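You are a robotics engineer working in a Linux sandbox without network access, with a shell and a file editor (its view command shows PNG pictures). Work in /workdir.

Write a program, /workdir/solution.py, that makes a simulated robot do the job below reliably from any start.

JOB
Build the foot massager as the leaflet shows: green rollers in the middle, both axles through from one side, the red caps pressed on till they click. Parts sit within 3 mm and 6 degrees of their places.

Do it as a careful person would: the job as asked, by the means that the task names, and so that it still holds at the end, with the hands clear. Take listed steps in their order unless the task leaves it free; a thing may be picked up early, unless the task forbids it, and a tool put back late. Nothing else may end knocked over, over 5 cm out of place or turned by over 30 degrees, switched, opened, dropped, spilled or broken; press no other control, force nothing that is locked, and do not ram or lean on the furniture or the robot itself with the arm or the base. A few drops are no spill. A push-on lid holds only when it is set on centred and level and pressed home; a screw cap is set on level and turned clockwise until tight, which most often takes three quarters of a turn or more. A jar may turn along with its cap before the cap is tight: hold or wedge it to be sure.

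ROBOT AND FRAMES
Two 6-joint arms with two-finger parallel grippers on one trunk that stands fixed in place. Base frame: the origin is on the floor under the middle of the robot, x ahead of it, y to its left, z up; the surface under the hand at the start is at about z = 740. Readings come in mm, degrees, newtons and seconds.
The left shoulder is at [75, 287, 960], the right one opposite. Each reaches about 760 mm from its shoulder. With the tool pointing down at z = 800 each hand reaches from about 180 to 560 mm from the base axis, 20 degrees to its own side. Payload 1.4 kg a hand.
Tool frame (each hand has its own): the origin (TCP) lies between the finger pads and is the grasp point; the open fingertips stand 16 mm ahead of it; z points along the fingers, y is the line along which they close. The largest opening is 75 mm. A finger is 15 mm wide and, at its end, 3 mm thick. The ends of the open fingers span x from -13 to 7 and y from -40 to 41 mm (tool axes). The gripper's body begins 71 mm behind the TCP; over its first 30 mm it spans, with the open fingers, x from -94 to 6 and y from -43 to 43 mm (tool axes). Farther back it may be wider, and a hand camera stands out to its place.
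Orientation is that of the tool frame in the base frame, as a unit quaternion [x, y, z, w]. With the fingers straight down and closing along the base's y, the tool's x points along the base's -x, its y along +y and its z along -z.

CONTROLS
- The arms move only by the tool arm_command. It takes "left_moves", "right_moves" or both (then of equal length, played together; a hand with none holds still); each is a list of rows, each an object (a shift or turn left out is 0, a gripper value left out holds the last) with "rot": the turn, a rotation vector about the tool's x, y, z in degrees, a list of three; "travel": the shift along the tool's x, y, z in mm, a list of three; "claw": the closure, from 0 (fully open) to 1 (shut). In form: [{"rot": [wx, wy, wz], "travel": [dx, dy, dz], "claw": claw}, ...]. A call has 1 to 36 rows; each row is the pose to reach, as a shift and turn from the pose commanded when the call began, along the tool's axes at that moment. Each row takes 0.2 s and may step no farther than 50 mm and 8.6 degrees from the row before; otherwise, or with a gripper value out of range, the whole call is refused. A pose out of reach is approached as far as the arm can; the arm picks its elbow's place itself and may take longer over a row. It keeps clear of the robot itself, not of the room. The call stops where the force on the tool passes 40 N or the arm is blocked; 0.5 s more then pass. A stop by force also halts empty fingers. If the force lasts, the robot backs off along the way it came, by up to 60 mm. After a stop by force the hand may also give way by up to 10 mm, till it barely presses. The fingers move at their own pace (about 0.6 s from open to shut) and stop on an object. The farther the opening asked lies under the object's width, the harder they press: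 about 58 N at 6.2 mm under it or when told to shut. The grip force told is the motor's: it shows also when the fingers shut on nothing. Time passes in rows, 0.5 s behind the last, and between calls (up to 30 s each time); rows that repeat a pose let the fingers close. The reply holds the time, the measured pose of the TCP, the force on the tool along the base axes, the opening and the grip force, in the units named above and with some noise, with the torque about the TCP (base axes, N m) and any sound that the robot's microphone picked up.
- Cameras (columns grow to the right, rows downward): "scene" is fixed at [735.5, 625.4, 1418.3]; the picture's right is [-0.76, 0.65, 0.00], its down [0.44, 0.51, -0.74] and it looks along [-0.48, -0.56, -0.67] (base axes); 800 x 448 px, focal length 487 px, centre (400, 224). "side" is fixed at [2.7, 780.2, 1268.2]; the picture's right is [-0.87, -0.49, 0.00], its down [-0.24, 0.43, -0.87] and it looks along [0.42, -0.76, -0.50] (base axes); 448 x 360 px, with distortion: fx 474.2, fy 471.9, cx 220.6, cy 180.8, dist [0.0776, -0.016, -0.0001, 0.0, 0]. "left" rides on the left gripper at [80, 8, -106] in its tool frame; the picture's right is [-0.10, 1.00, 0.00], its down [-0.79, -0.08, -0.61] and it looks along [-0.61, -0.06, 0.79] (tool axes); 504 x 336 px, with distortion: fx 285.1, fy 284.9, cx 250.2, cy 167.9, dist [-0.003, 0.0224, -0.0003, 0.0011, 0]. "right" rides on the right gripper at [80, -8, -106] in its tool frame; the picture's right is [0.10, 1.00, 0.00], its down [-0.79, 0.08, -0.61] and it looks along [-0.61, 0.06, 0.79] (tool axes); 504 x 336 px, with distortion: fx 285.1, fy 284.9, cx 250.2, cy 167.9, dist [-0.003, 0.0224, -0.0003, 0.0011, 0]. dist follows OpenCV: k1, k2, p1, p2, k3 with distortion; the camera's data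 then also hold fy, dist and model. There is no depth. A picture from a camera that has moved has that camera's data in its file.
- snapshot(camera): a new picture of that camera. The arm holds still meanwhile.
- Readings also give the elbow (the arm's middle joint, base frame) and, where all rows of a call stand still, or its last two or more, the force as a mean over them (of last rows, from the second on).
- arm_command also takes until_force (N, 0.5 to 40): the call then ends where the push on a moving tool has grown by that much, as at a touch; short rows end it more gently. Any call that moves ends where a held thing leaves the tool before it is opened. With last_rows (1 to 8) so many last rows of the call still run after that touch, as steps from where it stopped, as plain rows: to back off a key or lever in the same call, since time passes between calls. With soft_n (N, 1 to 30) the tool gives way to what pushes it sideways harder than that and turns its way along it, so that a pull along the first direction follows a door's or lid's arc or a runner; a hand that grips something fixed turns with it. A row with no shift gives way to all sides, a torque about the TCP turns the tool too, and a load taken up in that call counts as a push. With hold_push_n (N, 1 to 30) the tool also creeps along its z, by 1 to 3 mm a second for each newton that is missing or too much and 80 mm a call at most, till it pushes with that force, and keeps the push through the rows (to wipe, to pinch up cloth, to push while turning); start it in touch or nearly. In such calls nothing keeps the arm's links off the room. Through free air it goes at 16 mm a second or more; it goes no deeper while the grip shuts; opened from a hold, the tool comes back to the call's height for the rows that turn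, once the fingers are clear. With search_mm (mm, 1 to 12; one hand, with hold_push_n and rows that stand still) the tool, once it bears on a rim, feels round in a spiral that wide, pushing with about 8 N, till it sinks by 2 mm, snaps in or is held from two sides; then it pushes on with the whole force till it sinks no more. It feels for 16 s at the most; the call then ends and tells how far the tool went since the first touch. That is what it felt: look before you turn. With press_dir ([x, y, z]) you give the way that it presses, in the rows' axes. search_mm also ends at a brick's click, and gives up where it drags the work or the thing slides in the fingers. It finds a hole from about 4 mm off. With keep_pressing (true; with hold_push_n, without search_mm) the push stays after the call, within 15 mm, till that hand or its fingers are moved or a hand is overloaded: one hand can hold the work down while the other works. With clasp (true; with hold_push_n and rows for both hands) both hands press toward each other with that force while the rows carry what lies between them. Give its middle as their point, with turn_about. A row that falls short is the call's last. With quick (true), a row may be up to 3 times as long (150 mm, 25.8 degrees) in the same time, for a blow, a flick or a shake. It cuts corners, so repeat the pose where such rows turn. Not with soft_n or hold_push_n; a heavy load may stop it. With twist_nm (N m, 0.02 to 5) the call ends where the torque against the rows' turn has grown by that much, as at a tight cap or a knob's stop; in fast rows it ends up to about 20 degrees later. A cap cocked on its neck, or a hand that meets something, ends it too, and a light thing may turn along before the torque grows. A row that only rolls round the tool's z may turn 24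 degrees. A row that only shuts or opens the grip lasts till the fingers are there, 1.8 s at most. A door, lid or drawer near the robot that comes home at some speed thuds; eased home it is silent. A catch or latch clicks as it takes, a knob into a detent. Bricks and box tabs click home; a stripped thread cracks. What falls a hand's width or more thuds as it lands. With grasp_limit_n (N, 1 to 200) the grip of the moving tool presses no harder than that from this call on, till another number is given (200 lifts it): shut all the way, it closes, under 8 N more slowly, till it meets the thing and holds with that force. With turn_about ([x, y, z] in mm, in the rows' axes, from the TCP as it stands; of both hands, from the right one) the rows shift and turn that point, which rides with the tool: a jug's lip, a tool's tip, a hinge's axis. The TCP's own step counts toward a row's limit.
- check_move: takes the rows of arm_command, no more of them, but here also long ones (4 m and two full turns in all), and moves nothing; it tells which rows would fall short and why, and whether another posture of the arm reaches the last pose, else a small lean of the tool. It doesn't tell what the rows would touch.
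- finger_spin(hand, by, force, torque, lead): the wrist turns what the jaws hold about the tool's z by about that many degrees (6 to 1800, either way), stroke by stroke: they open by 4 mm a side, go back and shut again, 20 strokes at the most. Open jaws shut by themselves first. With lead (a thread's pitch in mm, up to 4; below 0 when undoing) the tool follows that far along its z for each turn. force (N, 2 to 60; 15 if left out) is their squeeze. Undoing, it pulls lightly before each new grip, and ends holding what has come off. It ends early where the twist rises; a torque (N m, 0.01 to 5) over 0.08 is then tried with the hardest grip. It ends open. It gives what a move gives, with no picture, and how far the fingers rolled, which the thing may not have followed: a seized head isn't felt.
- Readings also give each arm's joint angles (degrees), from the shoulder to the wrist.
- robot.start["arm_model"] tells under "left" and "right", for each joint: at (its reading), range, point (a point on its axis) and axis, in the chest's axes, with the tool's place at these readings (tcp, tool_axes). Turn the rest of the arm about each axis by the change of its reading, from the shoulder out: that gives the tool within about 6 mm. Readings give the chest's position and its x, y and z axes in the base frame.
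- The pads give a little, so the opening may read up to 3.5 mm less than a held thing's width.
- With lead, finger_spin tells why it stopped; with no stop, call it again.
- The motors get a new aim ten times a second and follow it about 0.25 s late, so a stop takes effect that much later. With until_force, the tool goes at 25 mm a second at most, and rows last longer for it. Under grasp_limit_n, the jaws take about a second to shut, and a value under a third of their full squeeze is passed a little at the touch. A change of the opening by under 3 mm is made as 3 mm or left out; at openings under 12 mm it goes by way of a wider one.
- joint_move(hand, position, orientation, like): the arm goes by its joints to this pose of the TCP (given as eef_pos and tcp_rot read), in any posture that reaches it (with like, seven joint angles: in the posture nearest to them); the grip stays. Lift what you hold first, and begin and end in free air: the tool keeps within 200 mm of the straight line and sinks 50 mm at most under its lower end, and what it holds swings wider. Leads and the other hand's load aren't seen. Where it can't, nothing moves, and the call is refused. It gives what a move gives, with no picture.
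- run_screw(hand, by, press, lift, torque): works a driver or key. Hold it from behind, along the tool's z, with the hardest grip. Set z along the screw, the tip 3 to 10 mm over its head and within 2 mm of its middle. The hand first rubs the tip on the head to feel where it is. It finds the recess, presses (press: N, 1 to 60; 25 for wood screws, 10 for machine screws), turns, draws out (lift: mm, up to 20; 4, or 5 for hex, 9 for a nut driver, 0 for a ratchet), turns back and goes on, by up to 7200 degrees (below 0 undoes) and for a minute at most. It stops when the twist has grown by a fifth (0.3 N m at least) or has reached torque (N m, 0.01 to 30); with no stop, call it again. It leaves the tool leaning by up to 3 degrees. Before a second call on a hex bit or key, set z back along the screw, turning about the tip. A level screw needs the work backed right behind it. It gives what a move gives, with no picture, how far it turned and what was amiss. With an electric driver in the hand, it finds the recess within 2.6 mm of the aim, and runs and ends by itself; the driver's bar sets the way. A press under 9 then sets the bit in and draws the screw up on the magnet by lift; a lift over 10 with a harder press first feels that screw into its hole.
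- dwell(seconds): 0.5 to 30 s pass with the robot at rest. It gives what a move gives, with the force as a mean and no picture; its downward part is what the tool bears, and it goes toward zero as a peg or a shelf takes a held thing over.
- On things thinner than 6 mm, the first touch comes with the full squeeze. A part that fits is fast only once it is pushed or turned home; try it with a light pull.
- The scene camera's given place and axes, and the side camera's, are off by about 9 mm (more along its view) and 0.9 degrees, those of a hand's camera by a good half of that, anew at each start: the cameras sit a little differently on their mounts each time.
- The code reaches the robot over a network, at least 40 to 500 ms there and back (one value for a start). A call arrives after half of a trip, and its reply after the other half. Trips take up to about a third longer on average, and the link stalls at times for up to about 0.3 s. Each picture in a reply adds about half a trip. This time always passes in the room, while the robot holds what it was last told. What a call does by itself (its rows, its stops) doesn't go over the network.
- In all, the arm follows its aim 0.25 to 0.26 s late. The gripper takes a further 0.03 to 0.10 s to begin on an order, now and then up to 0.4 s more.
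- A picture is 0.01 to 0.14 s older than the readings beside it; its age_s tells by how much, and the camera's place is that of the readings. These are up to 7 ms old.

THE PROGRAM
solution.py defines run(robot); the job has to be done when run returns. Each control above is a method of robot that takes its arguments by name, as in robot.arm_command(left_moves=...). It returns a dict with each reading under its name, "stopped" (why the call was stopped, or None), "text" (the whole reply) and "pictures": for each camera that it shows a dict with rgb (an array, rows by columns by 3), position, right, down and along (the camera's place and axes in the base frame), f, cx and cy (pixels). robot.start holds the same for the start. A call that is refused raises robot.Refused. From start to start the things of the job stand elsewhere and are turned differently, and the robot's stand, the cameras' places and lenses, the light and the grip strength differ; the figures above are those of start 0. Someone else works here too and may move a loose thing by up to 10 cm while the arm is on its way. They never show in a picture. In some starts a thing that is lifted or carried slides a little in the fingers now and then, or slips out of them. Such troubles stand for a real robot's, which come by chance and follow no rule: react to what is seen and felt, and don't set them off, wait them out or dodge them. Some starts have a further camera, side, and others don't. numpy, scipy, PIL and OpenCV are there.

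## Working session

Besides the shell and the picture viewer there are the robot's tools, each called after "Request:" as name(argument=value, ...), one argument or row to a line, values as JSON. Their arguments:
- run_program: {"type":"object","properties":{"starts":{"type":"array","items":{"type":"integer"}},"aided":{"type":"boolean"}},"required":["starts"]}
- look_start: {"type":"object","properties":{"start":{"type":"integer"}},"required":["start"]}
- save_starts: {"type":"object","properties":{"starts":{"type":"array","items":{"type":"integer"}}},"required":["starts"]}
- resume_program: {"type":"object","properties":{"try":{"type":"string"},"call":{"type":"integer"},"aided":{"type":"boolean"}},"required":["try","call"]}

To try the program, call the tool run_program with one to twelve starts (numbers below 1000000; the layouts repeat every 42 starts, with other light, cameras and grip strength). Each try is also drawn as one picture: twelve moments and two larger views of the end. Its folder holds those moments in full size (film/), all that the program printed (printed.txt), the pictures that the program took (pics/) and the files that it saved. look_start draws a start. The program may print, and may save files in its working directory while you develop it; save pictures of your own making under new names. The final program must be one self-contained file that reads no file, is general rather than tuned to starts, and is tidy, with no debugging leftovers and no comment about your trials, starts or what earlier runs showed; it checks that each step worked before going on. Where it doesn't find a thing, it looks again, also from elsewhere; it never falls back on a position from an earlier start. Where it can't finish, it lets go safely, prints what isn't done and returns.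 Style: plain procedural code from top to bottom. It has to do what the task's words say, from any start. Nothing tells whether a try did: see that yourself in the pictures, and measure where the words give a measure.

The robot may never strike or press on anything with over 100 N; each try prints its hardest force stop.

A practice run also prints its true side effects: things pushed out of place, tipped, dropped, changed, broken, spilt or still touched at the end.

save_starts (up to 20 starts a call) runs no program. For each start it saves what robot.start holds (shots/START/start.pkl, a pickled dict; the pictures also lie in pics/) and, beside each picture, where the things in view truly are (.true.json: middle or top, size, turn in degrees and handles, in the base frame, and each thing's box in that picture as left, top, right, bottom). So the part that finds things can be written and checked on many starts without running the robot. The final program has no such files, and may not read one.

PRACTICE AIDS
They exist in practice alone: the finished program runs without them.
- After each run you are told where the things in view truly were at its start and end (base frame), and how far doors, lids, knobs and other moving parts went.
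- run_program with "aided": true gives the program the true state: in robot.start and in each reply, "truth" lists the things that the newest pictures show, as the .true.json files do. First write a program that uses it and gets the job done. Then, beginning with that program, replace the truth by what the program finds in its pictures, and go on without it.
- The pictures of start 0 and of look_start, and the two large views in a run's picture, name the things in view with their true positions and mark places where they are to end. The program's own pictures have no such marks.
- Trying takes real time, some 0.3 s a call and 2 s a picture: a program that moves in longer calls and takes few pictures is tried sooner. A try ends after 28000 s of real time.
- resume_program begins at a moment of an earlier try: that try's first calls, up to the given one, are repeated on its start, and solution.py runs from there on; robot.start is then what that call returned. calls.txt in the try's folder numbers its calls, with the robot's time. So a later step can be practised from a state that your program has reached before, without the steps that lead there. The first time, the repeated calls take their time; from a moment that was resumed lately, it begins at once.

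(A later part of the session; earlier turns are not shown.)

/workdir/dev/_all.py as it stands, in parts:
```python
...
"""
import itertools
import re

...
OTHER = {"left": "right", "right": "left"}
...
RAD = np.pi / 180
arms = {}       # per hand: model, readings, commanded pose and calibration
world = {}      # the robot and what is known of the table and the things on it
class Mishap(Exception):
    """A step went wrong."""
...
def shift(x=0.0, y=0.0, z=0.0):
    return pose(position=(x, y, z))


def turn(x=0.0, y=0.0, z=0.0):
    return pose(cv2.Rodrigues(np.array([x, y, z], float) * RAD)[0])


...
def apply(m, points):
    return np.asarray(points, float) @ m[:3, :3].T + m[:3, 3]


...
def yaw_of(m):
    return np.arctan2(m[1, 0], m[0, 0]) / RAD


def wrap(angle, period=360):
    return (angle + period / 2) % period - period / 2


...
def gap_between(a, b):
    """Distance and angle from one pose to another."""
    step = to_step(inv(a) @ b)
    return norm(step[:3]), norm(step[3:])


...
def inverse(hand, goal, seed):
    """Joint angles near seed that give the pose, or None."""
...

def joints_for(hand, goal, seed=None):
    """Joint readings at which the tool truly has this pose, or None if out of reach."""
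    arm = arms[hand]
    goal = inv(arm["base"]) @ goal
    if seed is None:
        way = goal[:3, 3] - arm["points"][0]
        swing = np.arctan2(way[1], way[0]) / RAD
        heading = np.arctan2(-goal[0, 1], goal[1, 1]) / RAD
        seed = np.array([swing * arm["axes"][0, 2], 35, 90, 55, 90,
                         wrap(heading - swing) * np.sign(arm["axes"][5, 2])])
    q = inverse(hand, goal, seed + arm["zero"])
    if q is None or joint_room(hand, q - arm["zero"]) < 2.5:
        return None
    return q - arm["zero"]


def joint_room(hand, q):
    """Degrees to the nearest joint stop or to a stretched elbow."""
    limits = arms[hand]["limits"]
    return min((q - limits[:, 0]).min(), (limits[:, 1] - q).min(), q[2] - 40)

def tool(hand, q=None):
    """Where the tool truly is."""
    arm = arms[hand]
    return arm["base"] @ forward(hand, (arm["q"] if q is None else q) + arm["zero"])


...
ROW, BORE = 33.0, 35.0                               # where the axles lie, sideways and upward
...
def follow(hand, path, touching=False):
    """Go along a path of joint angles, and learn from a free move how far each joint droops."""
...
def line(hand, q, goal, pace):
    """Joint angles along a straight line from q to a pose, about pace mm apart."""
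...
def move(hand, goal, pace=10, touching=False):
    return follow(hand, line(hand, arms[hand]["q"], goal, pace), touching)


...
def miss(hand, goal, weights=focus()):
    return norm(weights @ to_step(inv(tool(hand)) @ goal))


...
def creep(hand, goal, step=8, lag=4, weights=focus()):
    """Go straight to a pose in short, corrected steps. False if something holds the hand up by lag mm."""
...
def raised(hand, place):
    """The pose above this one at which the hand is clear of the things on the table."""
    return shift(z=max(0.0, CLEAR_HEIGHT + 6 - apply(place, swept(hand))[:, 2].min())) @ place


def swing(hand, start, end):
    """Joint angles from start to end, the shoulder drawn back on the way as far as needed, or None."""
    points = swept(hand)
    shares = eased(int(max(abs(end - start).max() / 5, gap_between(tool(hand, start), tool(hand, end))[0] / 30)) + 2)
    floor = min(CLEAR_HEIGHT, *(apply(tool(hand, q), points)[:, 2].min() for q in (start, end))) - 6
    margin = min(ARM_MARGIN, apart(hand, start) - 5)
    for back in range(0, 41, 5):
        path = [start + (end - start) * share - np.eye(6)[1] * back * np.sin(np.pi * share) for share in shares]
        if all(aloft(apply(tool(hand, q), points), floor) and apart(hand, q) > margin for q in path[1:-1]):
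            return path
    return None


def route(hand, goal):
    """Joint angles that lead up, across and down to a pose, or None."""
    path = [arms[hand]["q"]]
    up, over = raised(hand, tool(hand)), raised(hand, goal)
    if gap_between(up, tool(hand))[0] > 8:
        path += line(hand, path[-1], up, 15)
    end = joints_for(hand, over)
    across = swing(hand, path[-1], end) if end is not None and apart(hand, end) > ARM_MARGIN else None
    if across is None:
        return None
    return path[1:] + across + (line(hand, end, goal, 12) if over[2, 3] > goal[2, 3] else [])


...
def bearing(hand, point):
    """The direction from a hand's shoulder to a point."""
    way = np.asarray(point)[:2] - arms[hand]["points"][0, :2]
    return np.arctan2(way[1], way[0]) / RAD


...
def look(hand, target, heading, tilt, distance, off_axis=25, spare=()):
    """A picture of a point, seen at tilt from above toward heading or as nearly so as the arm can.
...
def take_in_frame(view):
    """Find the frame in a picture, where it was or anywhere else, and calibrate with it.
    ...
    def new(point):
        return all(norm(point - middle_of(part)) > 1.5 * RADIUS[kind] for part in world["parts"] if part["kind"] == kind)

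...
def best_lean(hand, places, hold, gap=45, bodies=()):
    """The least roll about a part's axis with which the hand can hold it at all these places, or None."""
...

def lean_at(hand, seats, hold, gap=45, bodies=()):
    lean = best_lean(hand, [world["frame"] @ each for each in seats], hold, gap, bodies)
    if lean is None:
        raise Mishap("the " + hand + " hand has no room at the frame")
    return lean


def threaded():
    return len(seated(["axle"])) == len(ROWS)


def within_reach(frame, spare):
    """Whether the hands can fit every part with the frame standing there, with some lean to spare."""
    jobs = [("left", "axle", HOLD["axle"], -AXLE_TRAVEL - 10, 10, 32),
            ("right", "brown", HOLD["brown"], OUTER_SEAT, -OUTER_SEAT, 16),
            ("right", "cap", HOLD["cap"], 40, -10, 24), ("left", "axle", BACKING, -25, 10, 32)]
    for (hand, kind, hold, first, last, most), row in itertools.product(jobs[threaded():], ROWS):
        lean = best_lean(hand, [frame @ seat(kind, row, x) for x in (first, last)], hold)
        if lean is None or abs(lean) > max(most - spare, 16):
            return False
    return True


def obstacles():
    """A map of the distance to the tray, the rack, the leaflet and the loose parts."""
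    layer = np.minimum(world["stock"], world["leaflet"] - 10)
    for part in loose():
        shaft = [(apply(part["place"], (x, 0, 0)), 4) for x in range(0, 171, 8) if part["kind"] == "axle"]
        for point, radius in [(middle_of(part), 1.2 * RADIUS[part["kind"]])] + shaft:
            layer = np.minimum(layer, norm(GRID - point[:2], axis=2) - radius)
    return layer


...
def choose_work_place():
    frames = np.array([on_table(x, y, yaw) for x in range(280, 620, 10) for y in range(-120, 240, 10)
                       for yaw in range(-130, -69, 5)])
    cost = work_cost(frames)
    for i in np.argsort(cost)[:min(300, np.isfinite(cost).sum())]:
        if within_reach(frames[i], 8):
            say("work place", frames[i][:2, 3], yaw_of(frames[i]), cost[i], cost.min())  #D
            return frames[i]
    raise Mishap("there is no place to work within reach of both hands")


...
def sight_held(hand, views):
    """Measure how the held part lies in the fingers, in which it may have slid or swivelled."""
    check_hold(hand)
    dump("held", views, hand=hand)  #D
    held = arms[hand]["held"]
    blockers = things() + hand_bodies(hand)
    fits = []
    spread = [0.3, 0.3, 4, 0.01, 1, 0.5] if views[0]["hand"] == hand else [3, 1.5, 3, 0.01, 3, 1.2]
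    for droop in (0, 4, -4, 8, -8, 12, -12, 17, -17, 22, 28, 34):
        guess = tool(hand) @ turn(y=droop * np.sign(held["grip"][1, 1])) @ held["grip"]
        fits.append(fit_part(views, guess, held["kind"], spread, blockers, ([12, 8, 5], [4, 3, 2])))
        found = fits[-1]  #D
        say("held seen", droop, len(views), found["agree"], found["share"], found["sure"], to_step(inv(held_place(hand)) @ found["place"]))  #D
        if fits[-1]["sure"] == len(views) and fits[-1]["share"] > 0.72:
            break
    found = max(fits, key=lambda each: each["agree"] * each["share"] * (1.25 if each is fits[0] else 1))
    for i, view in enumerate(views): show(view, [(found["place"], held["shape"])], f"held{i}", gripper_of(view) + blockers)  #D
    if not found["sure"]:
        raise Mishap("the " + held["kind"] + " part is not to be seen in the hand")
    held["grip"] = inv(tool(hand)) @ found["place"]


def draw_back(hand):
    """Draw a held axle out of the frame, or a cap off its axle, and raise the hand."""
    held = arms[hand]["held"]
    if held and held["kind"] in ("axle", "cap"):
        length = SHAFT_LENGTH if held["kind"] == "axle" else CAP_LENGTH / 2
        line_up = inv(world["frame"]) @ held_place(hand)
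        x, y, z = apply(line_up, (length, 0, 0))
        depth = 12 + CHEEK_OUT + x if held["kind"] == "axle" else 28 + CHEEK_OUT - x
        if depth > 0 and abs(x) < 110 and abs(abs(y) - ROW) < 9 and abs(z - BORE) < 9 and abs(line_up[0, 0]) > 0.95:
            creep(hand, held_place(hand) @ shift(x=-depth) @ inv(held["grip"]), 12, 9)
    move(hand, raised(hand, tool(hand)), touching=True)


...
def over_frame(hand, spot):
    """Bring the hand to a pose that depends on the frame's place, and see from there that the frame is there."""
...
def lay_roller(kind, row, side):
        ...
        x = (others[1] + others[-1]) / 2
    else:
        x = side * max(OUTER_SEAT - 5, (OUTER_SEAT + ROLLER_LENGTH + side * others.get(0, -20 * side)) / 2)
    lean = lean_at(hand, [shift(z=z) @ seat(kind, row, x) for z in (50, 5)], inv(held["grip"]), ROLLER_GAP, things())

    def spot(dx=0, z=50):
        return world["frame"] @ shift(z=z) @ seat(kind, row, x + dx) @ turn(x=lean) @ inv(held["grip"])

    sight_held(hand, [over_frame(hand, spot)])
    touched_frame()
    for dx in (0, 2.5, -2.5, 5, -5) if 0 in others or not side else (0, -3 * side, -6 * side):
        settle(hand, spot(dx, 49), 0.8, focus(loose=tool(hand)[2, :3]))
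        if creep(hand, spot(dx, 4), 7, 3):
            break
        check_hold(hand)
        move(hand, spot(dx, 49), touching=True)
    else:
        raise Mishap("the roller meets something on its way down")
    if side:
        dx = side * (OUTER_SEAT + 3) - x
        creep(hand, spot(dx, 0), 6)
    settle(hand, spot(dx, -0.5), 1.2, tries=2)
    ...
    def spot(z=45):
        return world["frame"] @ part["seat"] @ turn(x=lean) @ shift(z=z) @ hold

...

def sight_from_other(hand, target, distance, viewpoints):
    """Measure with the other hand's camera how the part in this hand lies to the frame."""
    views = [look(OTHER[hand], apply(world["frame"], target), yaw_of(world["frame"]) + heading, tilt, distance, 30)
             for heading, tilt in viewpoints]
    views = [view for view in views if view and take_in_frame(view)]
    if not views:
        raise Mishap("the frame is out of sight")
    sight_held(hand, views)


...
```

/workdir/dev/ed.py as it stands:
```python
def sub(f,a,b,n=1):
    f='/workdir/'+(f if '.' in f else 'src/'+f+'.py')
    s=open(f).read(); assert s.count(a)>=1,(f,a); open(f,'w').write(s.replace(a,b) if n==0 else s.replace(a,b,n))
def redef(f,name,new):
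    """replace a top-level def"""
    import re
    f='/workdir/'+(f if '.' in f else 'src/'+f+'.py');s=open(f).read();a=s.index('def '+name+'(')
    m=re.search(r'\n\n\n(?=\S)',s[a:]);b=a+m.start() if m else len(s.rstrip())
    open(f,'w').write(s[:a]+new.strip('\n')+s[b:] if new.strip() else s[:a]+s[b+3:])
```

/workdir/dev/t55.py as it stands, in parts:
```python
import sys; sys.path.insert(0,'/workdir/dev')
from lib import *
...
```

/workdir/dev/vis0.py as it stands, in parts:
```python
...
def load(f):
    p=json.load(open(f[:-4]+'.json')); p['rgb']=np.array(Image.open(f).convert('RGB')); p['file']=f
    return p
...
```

```bash
cd /workdir; cat dev/devkit.py; head -c 1500 runs/038_start11/log.txt; ls runs/038_start11 | head -80
```

```text
# ======== development only
import pickle, time, os, sys, traceback
from PIL import Image
np.set_printoptions(precision=1, suppress=True, linewidth=200)
DEV = dict(n=0, trace=[], shown=0, t=0, truth={}, t0=time.time(), offline=False)
PAL = np.array([(0,0,0),(60,90,200),(128,128,128),(240,200,100),(130,60,20),(255,0,0),(0,200,0)], np.uint8)
def say(*a):
    text = f"[{DEV['n']} {DEV['t']:.0f}s] " + " ".join(f"{x:.2f}" if isinstance(x, float) else str(x) for x in a)
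    if DEV["offline"]: print(text); return
    with open("log.txt", "a") as f: f.write(text + "\n")
def trace(hand, path, aims, way, before, touching):
    DEV["trace"].append(dict(n=DEV["n"], hand=hand, goal=path[-1], aim=aims[-1], way=way, before=before, q=arms[hand]["q"], touching=touching, rows=len(path), droop=arms[hand]["droop"].copy()))
def draw(view, items=(), k=2, gamma=.8, blockers=None, lab=False):
    im = cv2.resize(PAL[view['label']] if lab else (255*(view['rgb'].clip(0,255)/255)**gamma).astype(np.uint8), None, fx=k, fy=k, interpolation=cv2.INTER_NEAREST if lab else cv2.INTER_CUBIC)
    for place, shape in items:
        P, N = outline(view, place, shape, gripper_of(view) if blockers is None else blockers); uv = pixels(view, apply(place, P))
        if len(uv) == 0: continue
        o = find_edges(view, uv, N, shape, 3)
        for u, x in zip(uv, o): cv2.circle(im, tuple(int(round(a)) for a in (u+.5)*k-.5), 1, (255,0,255) if np.isnan(x) else (0,255,255) if abs(x) < 2*shape['rough'] else (255,255,0), -1)
    return im
def show(view, items, name, blockers=None):
    if DEV["offline"]: return
    Image.fromarray(draw(view, items, blockers=blockers)).save(f"o{DEV['n']:03d}_{name}.jpg", quality=88)
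def checkpoint(name):
    keep = {k: v for k, v in world.items() if k != "robot"}
    def slim(v): return {k: (x if k not in ("rgb", "light") else x.astype(np.float16)) for k, x in v.items()}
    memo = {}
    def one(v, full):
        if id(v) not in memo: memo[id(v)] = slim(v) if full else {k: x for k, x in v.items() if k in ("hand", "q")}
        return memo[id(v)]
    keep["views"] = [one(v, name in ("survey", "studied")) for v in world["views"]]
    if name not in ("survey", "studied"): keep["views"] = []
    keep["sightings"] = [dict(s, view=one(s["view"], False)) for s in world["sightings"]]
    pickle.dump((arms, keep, DEV), open(f"state_{name}.pkl", "wb")); say("CHECKPOINT", name)
def dump(name, views, **more):
    if DEV["offline"]: return
    slim = [{k: (x if k not in ("rgb", "light") else x.astype(np.float16)) for k, x in v.items()} for v in views]
    keep = {k: v for k, v in world.items() if k in ("frame", "parts")}
    pickle.dump((arms, keep, slim, more, DEV["truth"][max(DEV["truth"])] if DEV["truth"] else None), open(f"d{DEV['n']:03d}_{name}.pkl", "wb"))
def undump(path):
    A, W, V, more, T = pickle.load(open(path, "rb"))
    arms.clear(); arms.update(A); world.update(W); DEV["truth"] = {0: T} if T else {}
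    for v in V:
        for k in ("rgb", "light"): v[k] = v[k].astype(np.float32)
    return V, more
def restore(path):
    A, W, D = pickle.load(open(path, "rb"))
    arms.clear(); arms.update(A); world.update(W); DEV.update({k: D[k] for k in ("n", "t", "truth", "stage") if k in D})
    for v in world["views"]:
        for k in ("rgb", "light"): v[k] = v[k].astype(np.float32)
class Spy:
    def __init__(self, robot): self.robot = robot; self.start = robot.start; self.Refused = robot.Refused; self.see(robot.start)
    def see(self, r):
        DEV["t"] = r.get("t", DEV["t"])
        if "left_force" in r: self.last = r
        if r.get("truth"): DEV["truth"][DEV["n"]] = r["truth"]
        if "text" in r and not DEV["offline"]: open("texts.txt", "a").write(f"--- {DEV['n']}\n" + r["text"] + "\n")
        odd = [l for l in r.get("text", "").split("\n") if l and not l.startswith(("t:", "left", "right", "chest", "stops so far"))]
        if odd and "t" in r and DEV["n"]: say("TEXT", odd)
        return r
    def __getattr__(self, name):
        def call(**k):
            r = getattr(self.robot, name)(**k); DEV["n"] += 1
            return self.see(r)
        return call
def truth(name=""):
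    if not DEV["truth"]: return []
    return [(t["name"][:6], t["centre"], t["yaw"], t["tilt"]) for t in DEV["truth"][max(DEV["truth"])] if name in t["name"]]
DEBUG_SQUEEZE = False
def truth_local(only=""):
    """true parts in the true frame's axes"""
    T = DEV["truth"][max(DEV["truth"])] if DEV["truth"] else []
    F = [t for t in T if "frame" in t["name"]]
    if not F: return "no frame"
    yaw = F[0]["yaw"] + (0 if np.sin(F[0]["yaw"] * RAD) < 0 else 180)
    f = flat(*F[0]["centre"][:2], TABLE_Z, yaw)
    return f"frame {F[0]['centre']} {yaw} " + " ".join(f"{t['name'][:4]}{apply(inv(f), t['centre'])}{t['tilt'] if t['tilt'] != 90 else ''}" for t in T if only in t["name"] and "frame" not in t["name"] and norm(apply(inv(f), t["centre"])[:2]) < 130)
[1 2s]    look left 0 0 0 1
[3 6s]    look left 0 0 0 1
[5 10s]    look left 0 0 0 1
[7 13s]    look left 0 0 0 1
[9 16s]    look left 0 0 0 1
[11 18s]    look left 0 0 0 1
[14 25s]    look right 0 0 0 1
[16 27s]    look right 0 0 0 1
[18 30s]    look right 0 12 0 1
[20 32s]    look right 0 0 0 1
[22 35s]    look right 0 0 0 1
[24 38s]    look right 0 12 0 1
[26 41s] spotted 150.00 [486.3 -46.8 732.7]
[26 41s]    look right 0 0 15 1
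[28 50s] frame seen right 167 0.99 [ 1.8 -0.7  0.6 -0.4 -0.3  0.2]
[28 50s]    look right 0 0 0 1
[30 54s] frame seen right 208 1.00 [ 0.   0.7 -0.1 -0.  -0.1  0.1]
[30 54s]    look right 0 24 0 1
[32 58s] frame seen right 176 1.00 [ 1.6 -1.1 -0.2 -0.  -0.1  0. ]
[32 58s]    look right 0 0 0 1
[34 62s] frame seen right 221 1.00 [ 1.1  0.5 -0.4 -0.2 -0.1  0.1]
[34 62s]    look right 0 0 -15 1
[36 66s] frame seen right 172 1.00 [-1.   1.6  0.2  0.3  0.2  0. ]
[38 73s]    look left 0 0 15 1
[41 81s] frame seen left 199 1.00 [13.4 11.7  5.5  1.8  1.   1.6]
[41 81s]    look left 0 0 0 1
[43 85s] frame seen left 234 0.98 [ 0.3 -0.4 -0.2  0.5  0.1  0. ]
[43 85s]    look left 0 24 0 1
[45 88s] frame seen left 185 1.00 [-1.2 -1.2  0.6 -0.2  0.2  0.2]
[45 88s]    look left 0 12 0 1
[47 92s] frame seen left 218 1.00 [ 1.   0.1 -0.   0.1 -0.3  0.2]
[47 92s]    look left 0 0 -15 1
[49 96s] frame seen left 182 1.00 [ 1.3  0.2 -0.5  0.4  0.  -0.1]
[49 96s]    identify brown [ 584. -216.  769.] 7 160 1.00 3 [ 584.  -217.2  770.8] [-0.1 10.   0.4]
[49 96s]    idencalls.txt
d136_held.pkl
d156_seated2.pkl
d173_held.pkl
d192_seated2.pkl
d209_held.pkl
d227_seated2.pkl
d243_held.pkl
d256_held.pkl
d361_seated2.pkl
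d377_held.pkl
d402_seated2.pkl
d418_held.pkl
d438_seated2.pkl
d458_held.pkl
d517_held.pkl
d573_held.pkl
d594_seated2.pkl
d612_held.pkl
d621_held.pkl
d723_held.pkl
d776_held.pkl
d820_seated2.pkl
d906_seated2.pkl
film
film.png
log.txt
o125_look0.jpg
o125_look1.jpg
o136_held0.jpg
o156_seated-1.jpg
o156_seated1.jpg
o161_look0.jpg
o161_look1.jpg
o173_held0.jpg
o192_seated-1.jpg
o192_seated1.jpg
o197_look0.jpg
o197_look1.jpg
o209_held0.jpg
o227_seated-1.jpg
o227_seated1.jpg
o233_look0.jpg
o233_look1.jpg
o243_held0.jpg
o256_held0.jpg
o256_held1.jpg
o361_seated-1.jpg
o361_seated1.jpg
o366_look0.jpg
o366_look1.jpg
o377_held0.jpg
o402_seated-1.jpg
o402_seated1.jpg
o407_look0.jpg
o407_look1.jpg
o418_held0.jpg
o438_seated-1.jpg
o438_seated1.jpg
o443_look0.jpg
o443_look1.jpg
o458_held0.jpg
o517_held0.jpg
o573_held0.jpg
o594_seated-1.jpg
o594_seated1.jpg
o600_look0.jpg
o600_look1.jpg
o612_held0.jpg
o621_held0.jpg
o621_held1.jpg
o708_look0.jpg
o708_look1.jpg
o723_held0.jpg
o723_held1.jpg
o725_home.jpg
o762_look0.jpg
o762_look1.jpg
o776_held0.jpg
o776_held1.jpg
```

```bash
cd /workdir; ./lg 038_start11 | awk -F'[[ ]' '$2>=355 && $2<=600' | grep -v "  look" | cut -c1-330; grep -n "TRUTH" runs/038_start11/log.txt | cut -c1-420
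```

```text
[356 570s] TRUTH frame [411.0, -67.0, 767.0] -120.0 ribb[-35.6  33.7  35. ] ribb[42.4 32.6 35. ] stud[ 3.  32.9 35. ] stee[-6.5 33.2 35. ]
[359 580s] frame seen right 124 0.85 [ 0.6  1.5  0.   0.2 -0.3 -0. ]
[361 583s] frame seen right 154 0.96 [-0.1  0.1  0.1  0.  -0.1 -0. ]
[361 583s]    seated brown [-35.2  33. ] 31 0.97 [-3.8 -1.1  0.   0.  -0.   0. ] 
[361 583s]    seated brown [42.8 33. ] 51 0.98 [-3.8 -0.6 -0.  -0.  -0.   0.4] 
[361 583s]    seated green [ 3.2 33. ] 53 1.00 [-2.9  0.5  0.   0.  -0.   0.1] 
[366 593s] close look brown 138 0.85 2 [ 1.3  1.6  3.9 -0.   0.1  4.9]
[371 600s]    settle right [4.4 1.9]
[372 601s]    settle right [1.9 1.4]
[373 602s] shut right 42.70
[373 602s] grasped [-0.6  0.1 -0.7  0.1  0.1 -0. ]
[377 610s] frame seen right 103 0.97 [-0.2 -1.2 -0.9  0.1  0.4 -0.1]
[377 610s] held seen 0 1 76 0.87 1 [-0.2 -0.   0.5 -0.  -0.4 -0.1]
[382 616s]    settle right [2.  3.  2.2 1.6 1.8 0.3]
[391 626s]    settle right [4.5 2. ]
[394 629s]    settle right [4.2 4.3 4.3]
[394 629s] creep held up 1 2 [-3.  -2.9  0.6]
[396 632s]    settle right [4.4 4.3 4.2]
[396 632s] laid 0 -8.00 [-41.5 -34.2  34.5]
[398 635s] TRUTH frame [411.0, -67.0, 767.0] -120.0 ribb[-36.5  33.2  35. ] ribb[42.4 32.6 35. ] stud[ 3.  32.9 35. ] ribb[-42.4 -32.6  34. ] stee[-6.5 33.2 35. ]
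[400 640s] frame seen right 118 0.84 [-0.   0.4  0.1  0.1 -0.3 -0. ]
[402 643s] frame seen right 154 0.97 [ 0.5 -0.2  0.3 -0.1 -0.   0. ]
[402 643s]    seated brown [-35.5  33. ] 33 0.97 [ 0.3 -1.1  0.   0.  -0.   0.3] 
[402 643s]    seated brown [43. 33.] 39 1.00 [-4.  -0.1 -0.   0.  -0.  -0.2] 
[402 643s]    seated green [ 3.2 33. ] 55 1.00 [ 0.   0.3 -0.  -0.  -0.  -0.6] 
[402 643s]    seated brown [-42.6 -33. ] 63 0.98 [ 3.6 -0.3  0.  -0.   0.  -0.6] 
[407 654s] close look brown 154 0.91 2 [ 1.9  4.5  7.3  0.   0.2 -1.1]
[413 662s]    settle right [1.9 1.8 1.3]
[414 663s] shut right 42.90
[414 663s] grasped [-1.2 -0.1 -0.3 -0.1  0.  -0.1]
[418 672s] frame seen right 136 0.99 [ 0.4 -0.6 -0.4  0.1  0.  -0.1]
[418 672s] held seen 0 1 73 0.87 1 [-0.1 -0.1  0.8 -0.  -0.1 -0.2]
[419 673s]    settle right [2.6 0.6]
[422 676s]    settle right [4.5 1.8]
[424 678s]    settle right [3.7 1.8]
[432 687s]    settle right [2.8 2.5 2.5]
[432 687s] laid 0 8.00 [ 43.3 -32.7  34.8]
[434 690s] TRUTH frame [411.0, -67.0, 767.0] -120.0 ribb[-35.6  33.7  35. ] ribb[42.4 32.6 35. ] ribb[ 41.  -32.9  33. ] stud[ 3.  32.9 35. ] ribb[-42.4 -32.6  34. ] stee[-6.5 33.2 35. ]
[436 696s] frame seen right 114 0.83 [-0.2  0.4  0.1  0.2 -0.2  0. ]
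[438 699s] frame seen right 151 0.94 [ 0.1 -0.2  0.3 -0.1  0.  -0. ]
[438 699s]    seated brown [-35.6  33. ] 36 0.97 [ 0.1 -0.8  0.  -0.   0.  -0.2] 
[438 699s]    seated brown [42.5 33. ] 38 1.00 [-3.5 -0.4 -0.  -0.  -0.   0.6] 
[438 699s]    seated green [ 3.3 33. ] 52 0.98 [-0.2  0.4 -0.  -0.  -0.  -0.2] 
[438 699s]    seated brown [-42.3 -33. ] 64 1.00 [ 3.3 -0.3  0.   0.   0.  -0.7] 
[438 699s]    seated brown [ 42.4 -33. ] 63 1.00 [-3.4  1.   0.  -0.  -0.   0.6] 
[443 710s] close look green 137 0.80 2 [ 1.5  3.   3.3  0.1 -0.5 17.1]
[445 714s]    settle right [1.7 0.9]
[447 716s]    settle right [4.5 2.5]
[450 719s]    settle right [5.2 4.3 2.9]
[452 721s]    settle right [4.1 1.7]
[453 722s]    settle right [1.7 0.9]
[454 724s] shut right 43.00
[454 724s] grasped [ 0.4  1.2 -0.1  0.1 -0.1  0.2]
[458 732s] frame seen right 82 0.95 [ 0.1 -0.9 -0.3  0.1 -0.  -0. ]
[458 732s] held seen 0 1 82 0.75 1 [-0.1 -0.1  2.7  0.  -0.6  0.3]
[461 736s]    settle right [2.2 2.4 2.3 0.6]
[463 738s]    settle right [3.5 2.1]
[471 746s]    settle right [5.1 4.9 4.8]
[471 746s] creep held up 6 7 [-0.2 -0.2  4.7]
[473 750s]    settle right [1.8 0.5]
[482 760s]    settle right [7.1 4.  3.7]
[482 760s] creep held up 6 7 [1.9 1.6 2.8]
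[486 765s]    settle right [6.  1.6 1.1 0.8]
[488 767s]    settle right [4. 1.]
[491 770s]    settle right [5.  4.9 4.9]
[491 770s] creep held up 1 7 [-0.2 -0.3  4.9]
[494 774s]    settle right [5.7 1.9 0.7]
[501 781s]    settle right [3.1 3.  2.8]
[504 785s]    settle right [4.1 4.3 4.3]
[504 785s] creep held up 5 7 [3.  2.9 0.6]
[508 790s]    settle right [11.3  3.4  1.5  0.8]
[512 794s]    settle right [5.2 5.1 5.1]
[512 794s] creep held up 1 7 [-0.1 -0.4  5.1]
[513 795s] MISHAP the roller meets something on its way down 
[517 800s] frame seen right 84 0.98 [ 0.1 -0.7 -0.1  0.2 -0.1  0.1]
[517 800s] held seen 0 1 94 0.85 1 [-0.1 -0.1 -0.  -0.  -0.5  0.2]
[520 804s]    settle right [2.5 2.5 1.3 0.7]
[524 808s]    settle right [4. 4. 4.]
[524 808s] creep held up 1 7 [0.2 0.1 4. ]
[526 811s]    settle right [1.6 0.6]
[528 813s]    settle right [3.8 1.7]
[536 822s]    settle right [3.6 3.6 3.3]
[536 822s] creep held up 6 7 [2.  1.6 2. ]
[541 828s]    settle right [6.2 2.5 0.9 1.  0.8]
[545 832s]    settle right [4.9 4.8 4.8]
[545 832s] creep held up 1 7 [0.6 0.4 4.8]
[549 837s]    settle right [5.3 1.1 0.9 0.5]
[555 844s]    settle right [3.3 2.7]
[558 847s]    settle right [4.5 4.4 4.4]
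[558 847s] creep held up 5 7 [3.7 2.4 0.5]
[563 853s]    settle right [10.4  1.8  1.2  1.   0.4]
[565 855s]    settle right [3.6 1.4]
[568 859s]    settle right [4.8 4.8 4.8]
[568 859s] creep held up 1 7 [-0.1 -0.2  4.8]
[569 860s] MISHAP the roller meets something on its way down 
[573 865s] frame seen right 85 0.97 [ 0.1  0.1 -0.2  0.2 -0.2  0.1]
[573 865s] held seen 0 1 90 0.83 1 [-0.  -0.   0.   0.  -0.3  0.3]
[577 870s]    settle right [2.1 1.5 2.6 2.1 0.3]
[580 873s]    settle right [3.  4.  2.9]
[588 882s]    settle right [5.9 3.5 3.4]
[588 882s] laid 0 0 [  0.1 -32.8  36.9]
[590 885s] TRUTH frame [411.0, -67.0, 767.0] -120.0 ribb[-36.5  33.2  34. ] stud[ -2.1 -32.4  34. ] ribb[42.4 32.6 34. ] ribb[ 42.3 -33.3  33. ] stud[ 3.  32.9 34. ] ribb[-43.3 -33.1  34. ] 
[592 890s] frame seen right 113 0.83 [ 0.4  1.4 -0.2  0.2 -0.3 -0.1]
[594 893s] frame seen right 153 0.96 [ 0.  -0.1  0.2 -0.1 -0.  -0. ]
[594 893s]    seated brown [-35.4  33. ] 37 0.97 [-0.1 -1.2  0.  -0.   0.   0. ] 
[594 893s]    seated brown [42.6 33. ] 38 1.00 [-3.6 -0.4 -0.  -0.  -0.   0.6] 
[594 893s]    seated green [ 3.4 33. ] 42 0.98 [-0.   0.3 -0.   0.   0.   0.1] 
[594 893s]    seated brown [-42.5 -33. ] 63 1.00 [ 3.5 -0.   0.   0.   0.  -0.9] 
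[594 893s]    seated brown [ 42.5 -33. ] 63 1.00 [-3.5  0.9  0.  -0.   0.   0.7] 
[594 893s]    seated green [ -1.9 -33. ] 107 1.00 [ 1.9  0.2  0.   0.  -0.1  0.5] 
[600 908s] close look axle 316 0.98 2 [ 0.1 -1.6  4.7 -0.   1.2  0.8]
62:[49 96s] TRUTH frame [490.0, -38.0, 767.0] 348.0 
125:[119 251s] TRUTH frame [411.0, -66.0, 767.0] -120.0 
152:[152 302s] TRUTH frame [412.0, -66.0, 767.0] -120.0 ribb[-41.8  32.4  34. ]
182:[188 357s] TRUTH frame [412.0, -66.0, 767.0] -120.0 ribb[-41.8  32.4  34. ] ribb[41.5 32.1 33. ]
211:[223 410s] TRUTH frame [412.0, -66.0, 767.0] -120.0 ribb[-41.8  32.4  34. ] ribb[42.4 32.6 33. ] stud[ 0.7 32.7 33. ]
313:[356 570s] TRUTH frame [411.0, -67.0, 767.0] -120.0 ribb[-35.6  33.7  35. ] ribb[42.4 32.6 35. ] stud[ 3.  32.9 35. ] stee[-6.5 33.2 35. ]
347:[398 635s] TRUTH frame [411.0, -67.0, 767.0] -120.0 ribb[-36.5  33.2  35. ] ribb[42.4 32.6 35. ] stud[ 3.  32.9 35. ] ribb[-42.4 -32.6  34. ] stee[-6.5 33.2 35. ]
380:[434 690s] TRUTH frame [411.0, -67.0, 767.0] -120.0 ribb[-35.6  33.7  35. ] ribb[42.4 32.6 35. ] ribb[ 41.  -32.9  33. ] stud[ 3.  32.9 35. ] ribb[-42.4 -32.6  34. ] stee[-6.5 33.2 35. ]
485:[590 885s] TRUTH frame [411.0, -67.0, 767.0] -120.0 ribb[-36.5  33.2  34. ] stud[ -2.1 -32.4  34. ] ribb[42.4 32.6 34. ] ribb[ 42.3 -33.3  33. ] stud[ 3.  32.9 34. ] ribb[-43.3 -33.1  34. ] stee[-6.5 33.2 35. ]
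556:[660 978s] TRUTH frame [411.0, -67.0, 767.0] -120.0 ribb[-35.6  33.7  34. ] stud[  2.9 -33.   34. ] ribb[42.4 32.6 34. ] ribb[ 42.3 -33.3  34. ] stud[ 3.  32.9 34. ] ribb[-36.6 -32.7  34. ] stee[-6.5 33.2 35. ] stee[ -5.2 -33.   35. ]
593:[702 1070s] TRUTH frame [392.0, -59.0, 767.0] -91.0 ribb[-35.6  32.4  34. ] stud[  2.6 -33.   34. ] ribb[43.5 31.8 34. ] ribb[ 41.6 -33.3  34. ] stud[ 4.4 32.1 34. ] ribb[-36.4 -32.6  34. ] stee[-5.6 32.9 35. ] stee[ -4.4 -33.1  35. ]
613:[723 1110s] TRUTH frame [392.0, -59.0, 767.0] -91.0 stee[-5.6 32.9 35. ] stee[ -4.4 -33.1  35. ] axle[116.5  29.   66. ] thought [115.7  30.9  66.3]
642:[756 1155s] TRUTH frame [392.0, -59.0, 767.0] -92.0 ribb[-35.2  32.8  34. ] stud[  3.2 -32.9  34. ] ribb[42.9 33.5 34. ] ribb[ 42.2 -32.5  34. ] stud[ 3.8 33.2 34. ] ribb[-36.9 -33.3  34. ] stee[-2.2 32.9 35. ] stee[ -3.8 -33.2  35. ] axle[86.9 33.1 35. ]
661:[776 1196s] TRUTH frame [392.0, -59.0, 767.0] -92.0 stee[-2.2 32.9 35. ] stee[ -3.8 -33.2  35. ] axle[86.9 33.1 35. ] axle[116.3 -34.   65. ] thought [114.8 -34.6  65.4]
690:[815 1248s] TRUTH frame [391.0, -59.0, 767.0] -92.0 ribb[-35.2  33.8  34. ] stud[  3.2 -32.9  34. ] ribb[42.9 33.5 34. ] ribb[ 42.2 -32.5  34. ] stud[ 3.8 33.2 34. ] ribb[-35.9 -32.3  34. ] stee[-3.2 33.9 35. ] stee[ -2.8 -33.1  35. ] axle[86.9 34.1 35. ] axle[ 87.2 -33.   35. ]
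768:[902 1370s] TRUTH frame [391.0, -59.0, 767.0] -92.0 ribb[-40.2  33.6  34. ] stud[  1.2 -33.   34. ] ribb[39.9 33.4 34. ] ribb[ 40.2 -32.6  34. ] stud[-0.2 33.  34. ] ribb[-40.9 -32.4  34. ] stee[-3.2 32.9 35. ] stee[ -2.8 -33.1  35. ] axle[86.9 33.1 35. ] axle[ 87.2 -33.   35. ]
787:[912 1392s] TRUTH frame [391.0, -59.0, 767.0] -92.0 ribb[-40.2  33.6  34. ] stud[  1.2 -33.   34. ] ribb[39.9 33.4 34. ] ribb[ 40.2 -32.6  34. ] stud[-0.2 33.  34. ] ribb[-40.9 -32.4  34. ] stee[-3.2 32.9 35. ] stee[ -2.8 -33.1  35. ] axle[86.9 33.1 35. ] axle[ 87.2 -33.   35. ]
```

```bash
cd /workdir; python3 -c "
from PIL import Image
ims=[Image.open(f'runs/038_start11/{n}') for n in ['o443_look0.jpg','o443_look1.jpg','o458_held0.jpg','o573_held0.jpg']]
w,h=ims[0].size
m=Image.new('RGB',(2*w,2*h))
for i,im in enumerate(ims): m.paste(im,((i%2)*w,(i//2)*h))
m.save('v/a.png')"; sed -n '/^--- 471$/,/^--- 472$/p' runs/038_start11/texts.txt | head -30
```

```text
--- 471
t: 746.5
left_eef_pos: [268.3, 327.2, 920.9]
left_tcp_rot: [-0.006, 1.0, -0.009, 0.013]
left_force: [0.8, -0.8, -0.2]
left_wrist_torque: [0.03, -0.04, 0.02]
left_finger_gap: 74.9
left_finger_force: 0.1
left_joint angles: [-7.0, -3.6, 0.0, 121.4, 60.9, 88.8, -6.4]
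left_elbow: [63.0, 300.0, 1222.9]
right_eef_pos: [381.3, -59.6, 783.0]
right_tcp_rot: [-0.487, 0.86, 0.093, 0.12]
right_force: [-0.4, -1.3, 4.1]
right_wrist_torque: [-0.1, 0.09, 0.0]
right_finger_gap: 42.9
right_finger_force: 52.3
right_joint angles: [35.4, 35.7, 0.0, 104.0, 25.3, 80.9, -22.4]
right_elbow: [202.1, -199.1, 1174.0]
right joints allow a turn about the tool's z of: [140.0, -90.0]
chest position: [-0.0, -0.2, 960.1]
chest axes: [[1.0, 0.0, 0.0], [0.0, 1.0, 0.0], [0.0, 0.0, 1.0]]
--- 472
```

View /workdir/v/a.png

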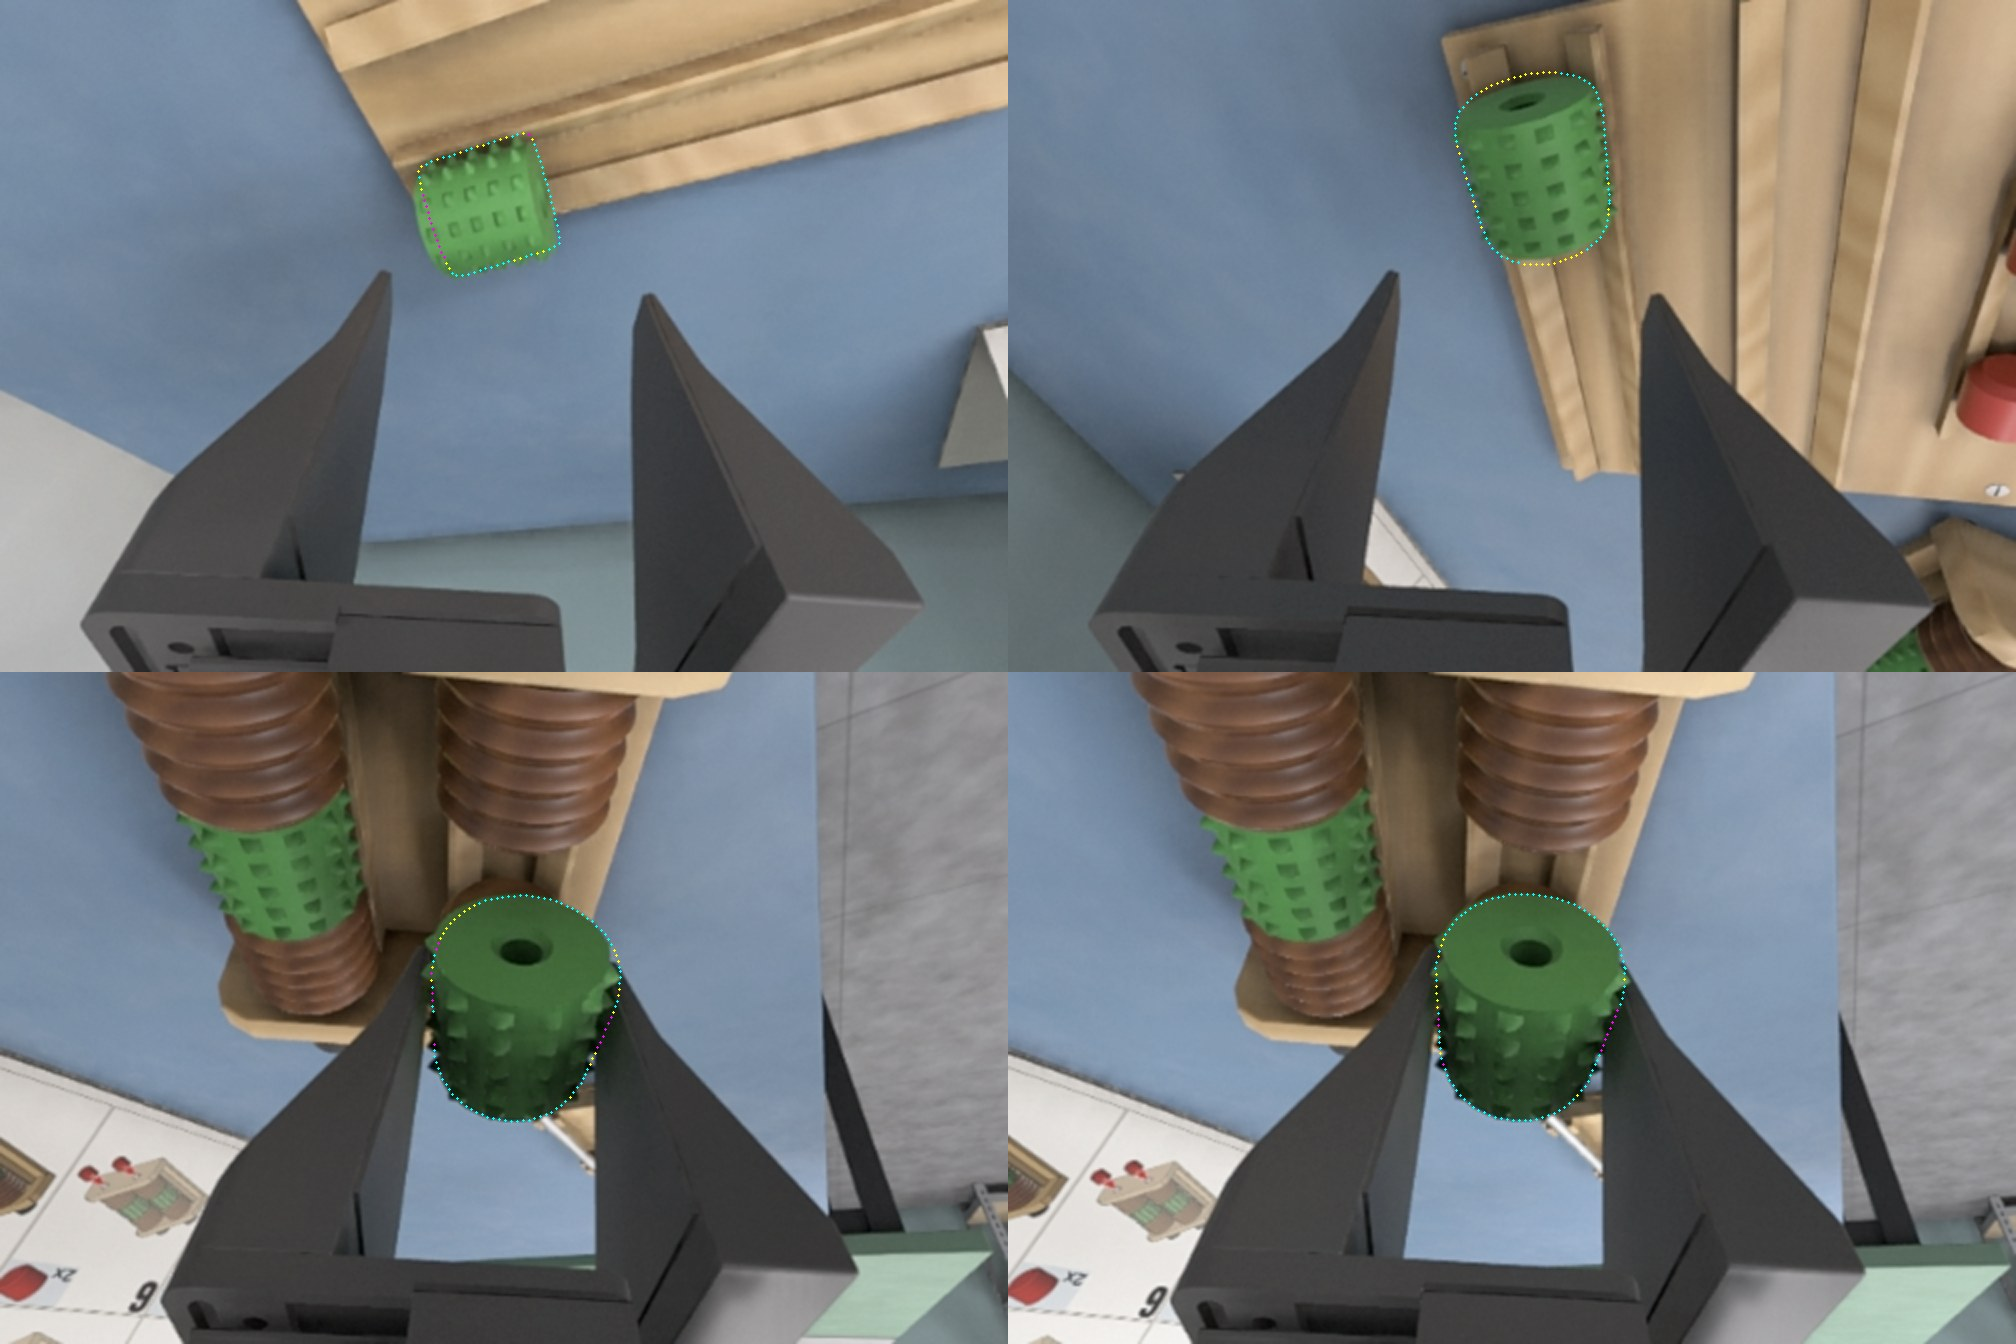

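```bash
cd /workdir; rm -rf /tmp/src_bak2; cp -r src /tmp/src_bak2; grep -h "close look" runs/03[0-9]*/log.txt | awk '{print $5,$8}' | sort | uniq -c; for d in runs/03[5-8]*; do grep -H "close look" $d/log.txt | awk '$8<2' ; done | cut -c1-150; python3 - <<'E'
import pickle
s=pickle.load(open('shots/0/start.pkl','rb'))
print(s['arm_model']['right']['range'])
E
```

```text
     10 axle 2
      3 brown 0
      3 brown 1
     24 brown 2
      1 cap 0
      1 cap 1
     11 cap 2
      2 green 0
     11 green 2
runs/038_start15/log.txt:[348 603s] close look brown 119 0.80 1 [ 2.6 -0.4  0.   0.   0.1 -1.8]
runs/038_start21/log.txt:[267 505s] close look brown 120 0.76 1 [-0.8  2.9  6.7  0.  -0.  -1.4]
runs/038_start23/log.txt:[91 179s] close look brown 80 0.55 1 [ 3.7  5.1  1.7  0.  -0.1  0.7]
runs/038_start28/log.txt:[273 499s] close look brown 66 0.42 0 [ 9.2  3.5  2.4  0.  -0.   0.4]
runs/038_start37/log.txt:[90 183s] close look brown 0 0.00 0 [-11.3   6.9   0.    0.    0.    0. ]
runs/038_start37/log.txt:[181 316s] close look green 0 0.00 0 [-11.4   6.9   0.    0.    0.   -0. ]
runs/038_start37/log.txt:[373 597s] close look brown 28 0.21 0 [-11.4   6.9   0.    0.    0.   -0. ]
runs/038_start37/log.txt:[431 688s] close look green 14 0.18 0 [-10.7   7.    0.    0.    0.   -0. ]
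runs/038_start37/log.txt:[559 868s] close look cap 19 0.36 0 [-11.3   6.4   0.    0.    0.   -0. ]
[[-148.0, 173.0], [-88.0, 118.0], [0.0, 0.0], [2.0, 175.0], [-88.0, 88.0], [2.0, 178.0], [-118.0, 118.0]]
```

```bash
cd /workdir; cat > /tmp/e1.py <<'E'
import sys; sys.path.insert(0,'/workdir/dev')
from ed import *
# 1 reach margins
redef('a_geom','joints_for','''
def joints_for(hand, goal, seed=None):
    """Joint readings at which the tool truly has this pose, or None if out of reach.

    A pose that is planned afresh, without a seed, has to leave room for corrections.
    """
    arm = arms[hand]
    goal = inv(arm["base"]) @ goal
    room, elbow = (2.5, 40) if seed is None else (0.5, 20)
    if seed is None:
        way = goal[:3, 3] - arm["points"][0]
        swing = np.arctan2(way[1], way[0]) / RAD
        heading = np.arctan2(-goal[0, 1], goal[1, 1]) / RAD
        seed = np.array([swing * arm["axes"][0, 2], 35, 90, 55, 90,
                         wrap(heading - swing) * np.sign(arm["axes"][5, 2])])
    q = inverse(hand, goal, seed + arm["zero"])
    if q is None or joint_room(hand, q - arm["zero"], elbow) < room:
        return None
    return q - arm["zero"]
''')
redef('a_geom','joint_room','''
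def joint_room(hand, q, elbow=40):
    """Degrees to the nearest joint stop, or to this angle of a nearly stretched elbow."""
    limits = arms[hand]["limits"]
    return min((q - limits[:, 0]).min(), (limits[:, 1] - q).min(), q[2] - elbow)
''')
sub('e_motion','''def swing(hand, start, end):''','''def way_up(hand):
    """Joint angles that lift the hand clear, and toward its shoulder if it cannot go straight up."""
    up = raised(hand, tool(hand))
    inward = turn(z=bearing(hand, up[:3, 3]))[:3, 0]
    for back in (0, 15, 40):
        with contextlib.suppress(Mishap):
            return line(hand, arms[hand]["q"], shift(*-back * inward) @ up, 12)
    raise Mishap("the " + hand + " hand cannot rise")


def swing(hand, start, end):''')
sub('e_motion','''    path = [arms[hand]["q"]]
    up, over = raised(hand, tool(hand)), raised(hand, goal)
    if gap_between(up, tool(hand))[0] > 8:
        path += line(hand, path[-1], up, 15)
''','''    path, over = [arms[hand]["q"]], raised(hand, goal)
    if gap_between(raised(hand, tool(hand)), tool(hand))[0] > 8:
        path += way_up(hand)
''')
sub('a_geom','import itertools\n','import contextlib\nimport itertools\n')
sub('i_handling','    move(hand, raised(hand, tool(hand)), touching=True)\n','    follow(hand, way_up(hand), touching=True)\n')
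# 2 further viewpoints
sub('i_handling','''    """Measure how the held part lies in the fingers, in which it may have slid or swivelled."""''','''    """Measure how the held part lies in the fingers, in which it may have slid or swivelled. False if unseen."""''')
sub('i_handling','''    if not found["sure"]:
        raise Mishap("the " + held["kind"] + " part is not to be seen in the hand")
    held["grip"] = inv(tool(hand)) @ found["place"]
''','''    if found["sure"]:
        held["grip"] = inv(tool(hand)) @ found["place"]
    return found["sure"] > 0


def sight_from_other(hand, target, distance, viewpoints):
    """Measure with the other hand's camera how the part in this hand lies to the frame."""
    for swerve, steepness in ((0, 1), (0, 0.4), (25, 0.7), (-25, 0.7)):
        views = [look(OTHER[hand], apply(world["frame"], target), yaw_of(world["frame"]) + heading + swerve,
                      tilt * steepness, distance, 30) for heading, tilt in viewpoints]
        views = [view for view in views if view and take_in_frame(view)]
        if views and sight_held(hand, views):
            return
    raise Mishap("the " + arms[hand]["held"]["kind"] + " part is not to be seen in the hand")
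''')
redef('j_steps','sight_from_other','')
sub('j_steps','''    sight_held(hand, [over_frame(hand, spot)])
''','''    if not sight_held(hand, [over_frame(hand, spot)]):
        sight_from_other(hand, (x, row * ROW, 60), 280, [(60, 40)])
''')
# 7 release when nearly down
sub('j_steps','''        if creep(hand, spot(dx, 4), 7, 3):
''','''        if creep(hand, spot(dx, 4), 7, 3) or not side and miss(hand, spot(dx, 4)) < 7:
''')
# 3 leans
redef('h_frame','lean_at','''
def lean_at(hand, seats, hold, gap=45, bodies=()):
    """The lean for working at these places in the frame. A finger may graze the bodies if it has to."""
    places = [world["frame"] @ each for each in seats]
    for obstacles in (bodies, ()):
        lean = best_lean(hand, places, hold, gap, obstacles)
        if lean is not None:
            return lean
    raise Mishap("the " + hand + " hand has no room at the frame")
'''.replace('obstacles','avoided'))
sub('h_frame','abs(lean) > max(most - spare, 16)','abs(lean) > most - spare')
sub('h_frame','''    for i in np.argsort(cost)[:min(300, np.isfinite(cost).sum())]:
        if within_reach(frames[i], 8):''','''    for spare, i in itertools.product((8, 0), np.argsort(cost)[:min(300, np.isfinite(cost).sum())]):
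        if within_reach(frames[i], spare):''')
sub('h_frame','cost[i], cost.min())','cost[i], cost.min(), spare)')
E
python3 /tmp/e1.py; grep -n "within_reach" src/*.py; ls runs/038_start15/pics | sed -n '1,12p;100,120p'
```

```text
src/h_frame.py:77:def within_reach(frame, spare):
src/h_frame.py:127:        if within_reach(frames[i], spare):
src/h_frame.py:239:        if now < best + tolerance and within_reach(world["frame"], 0):
000_left.json
000_left.png
000_right.json
000_right.png
000_scene.json
000_scene.png
000_side.json
000_side.png
004_left.json
004_left.png
006_left.json
006_left.png
193_right.png
206_right.json
206_right.png
224_right.json
224_right.png
227_right.json
227_right.png
231_left.json
231_left.png
233_left.json
233_left.png
244_right.json
244_right.png
253_right.json
253_right.png
255_right.json
255_right.png
257_right.json
257_right.png
263_right.json
263_right.png
```

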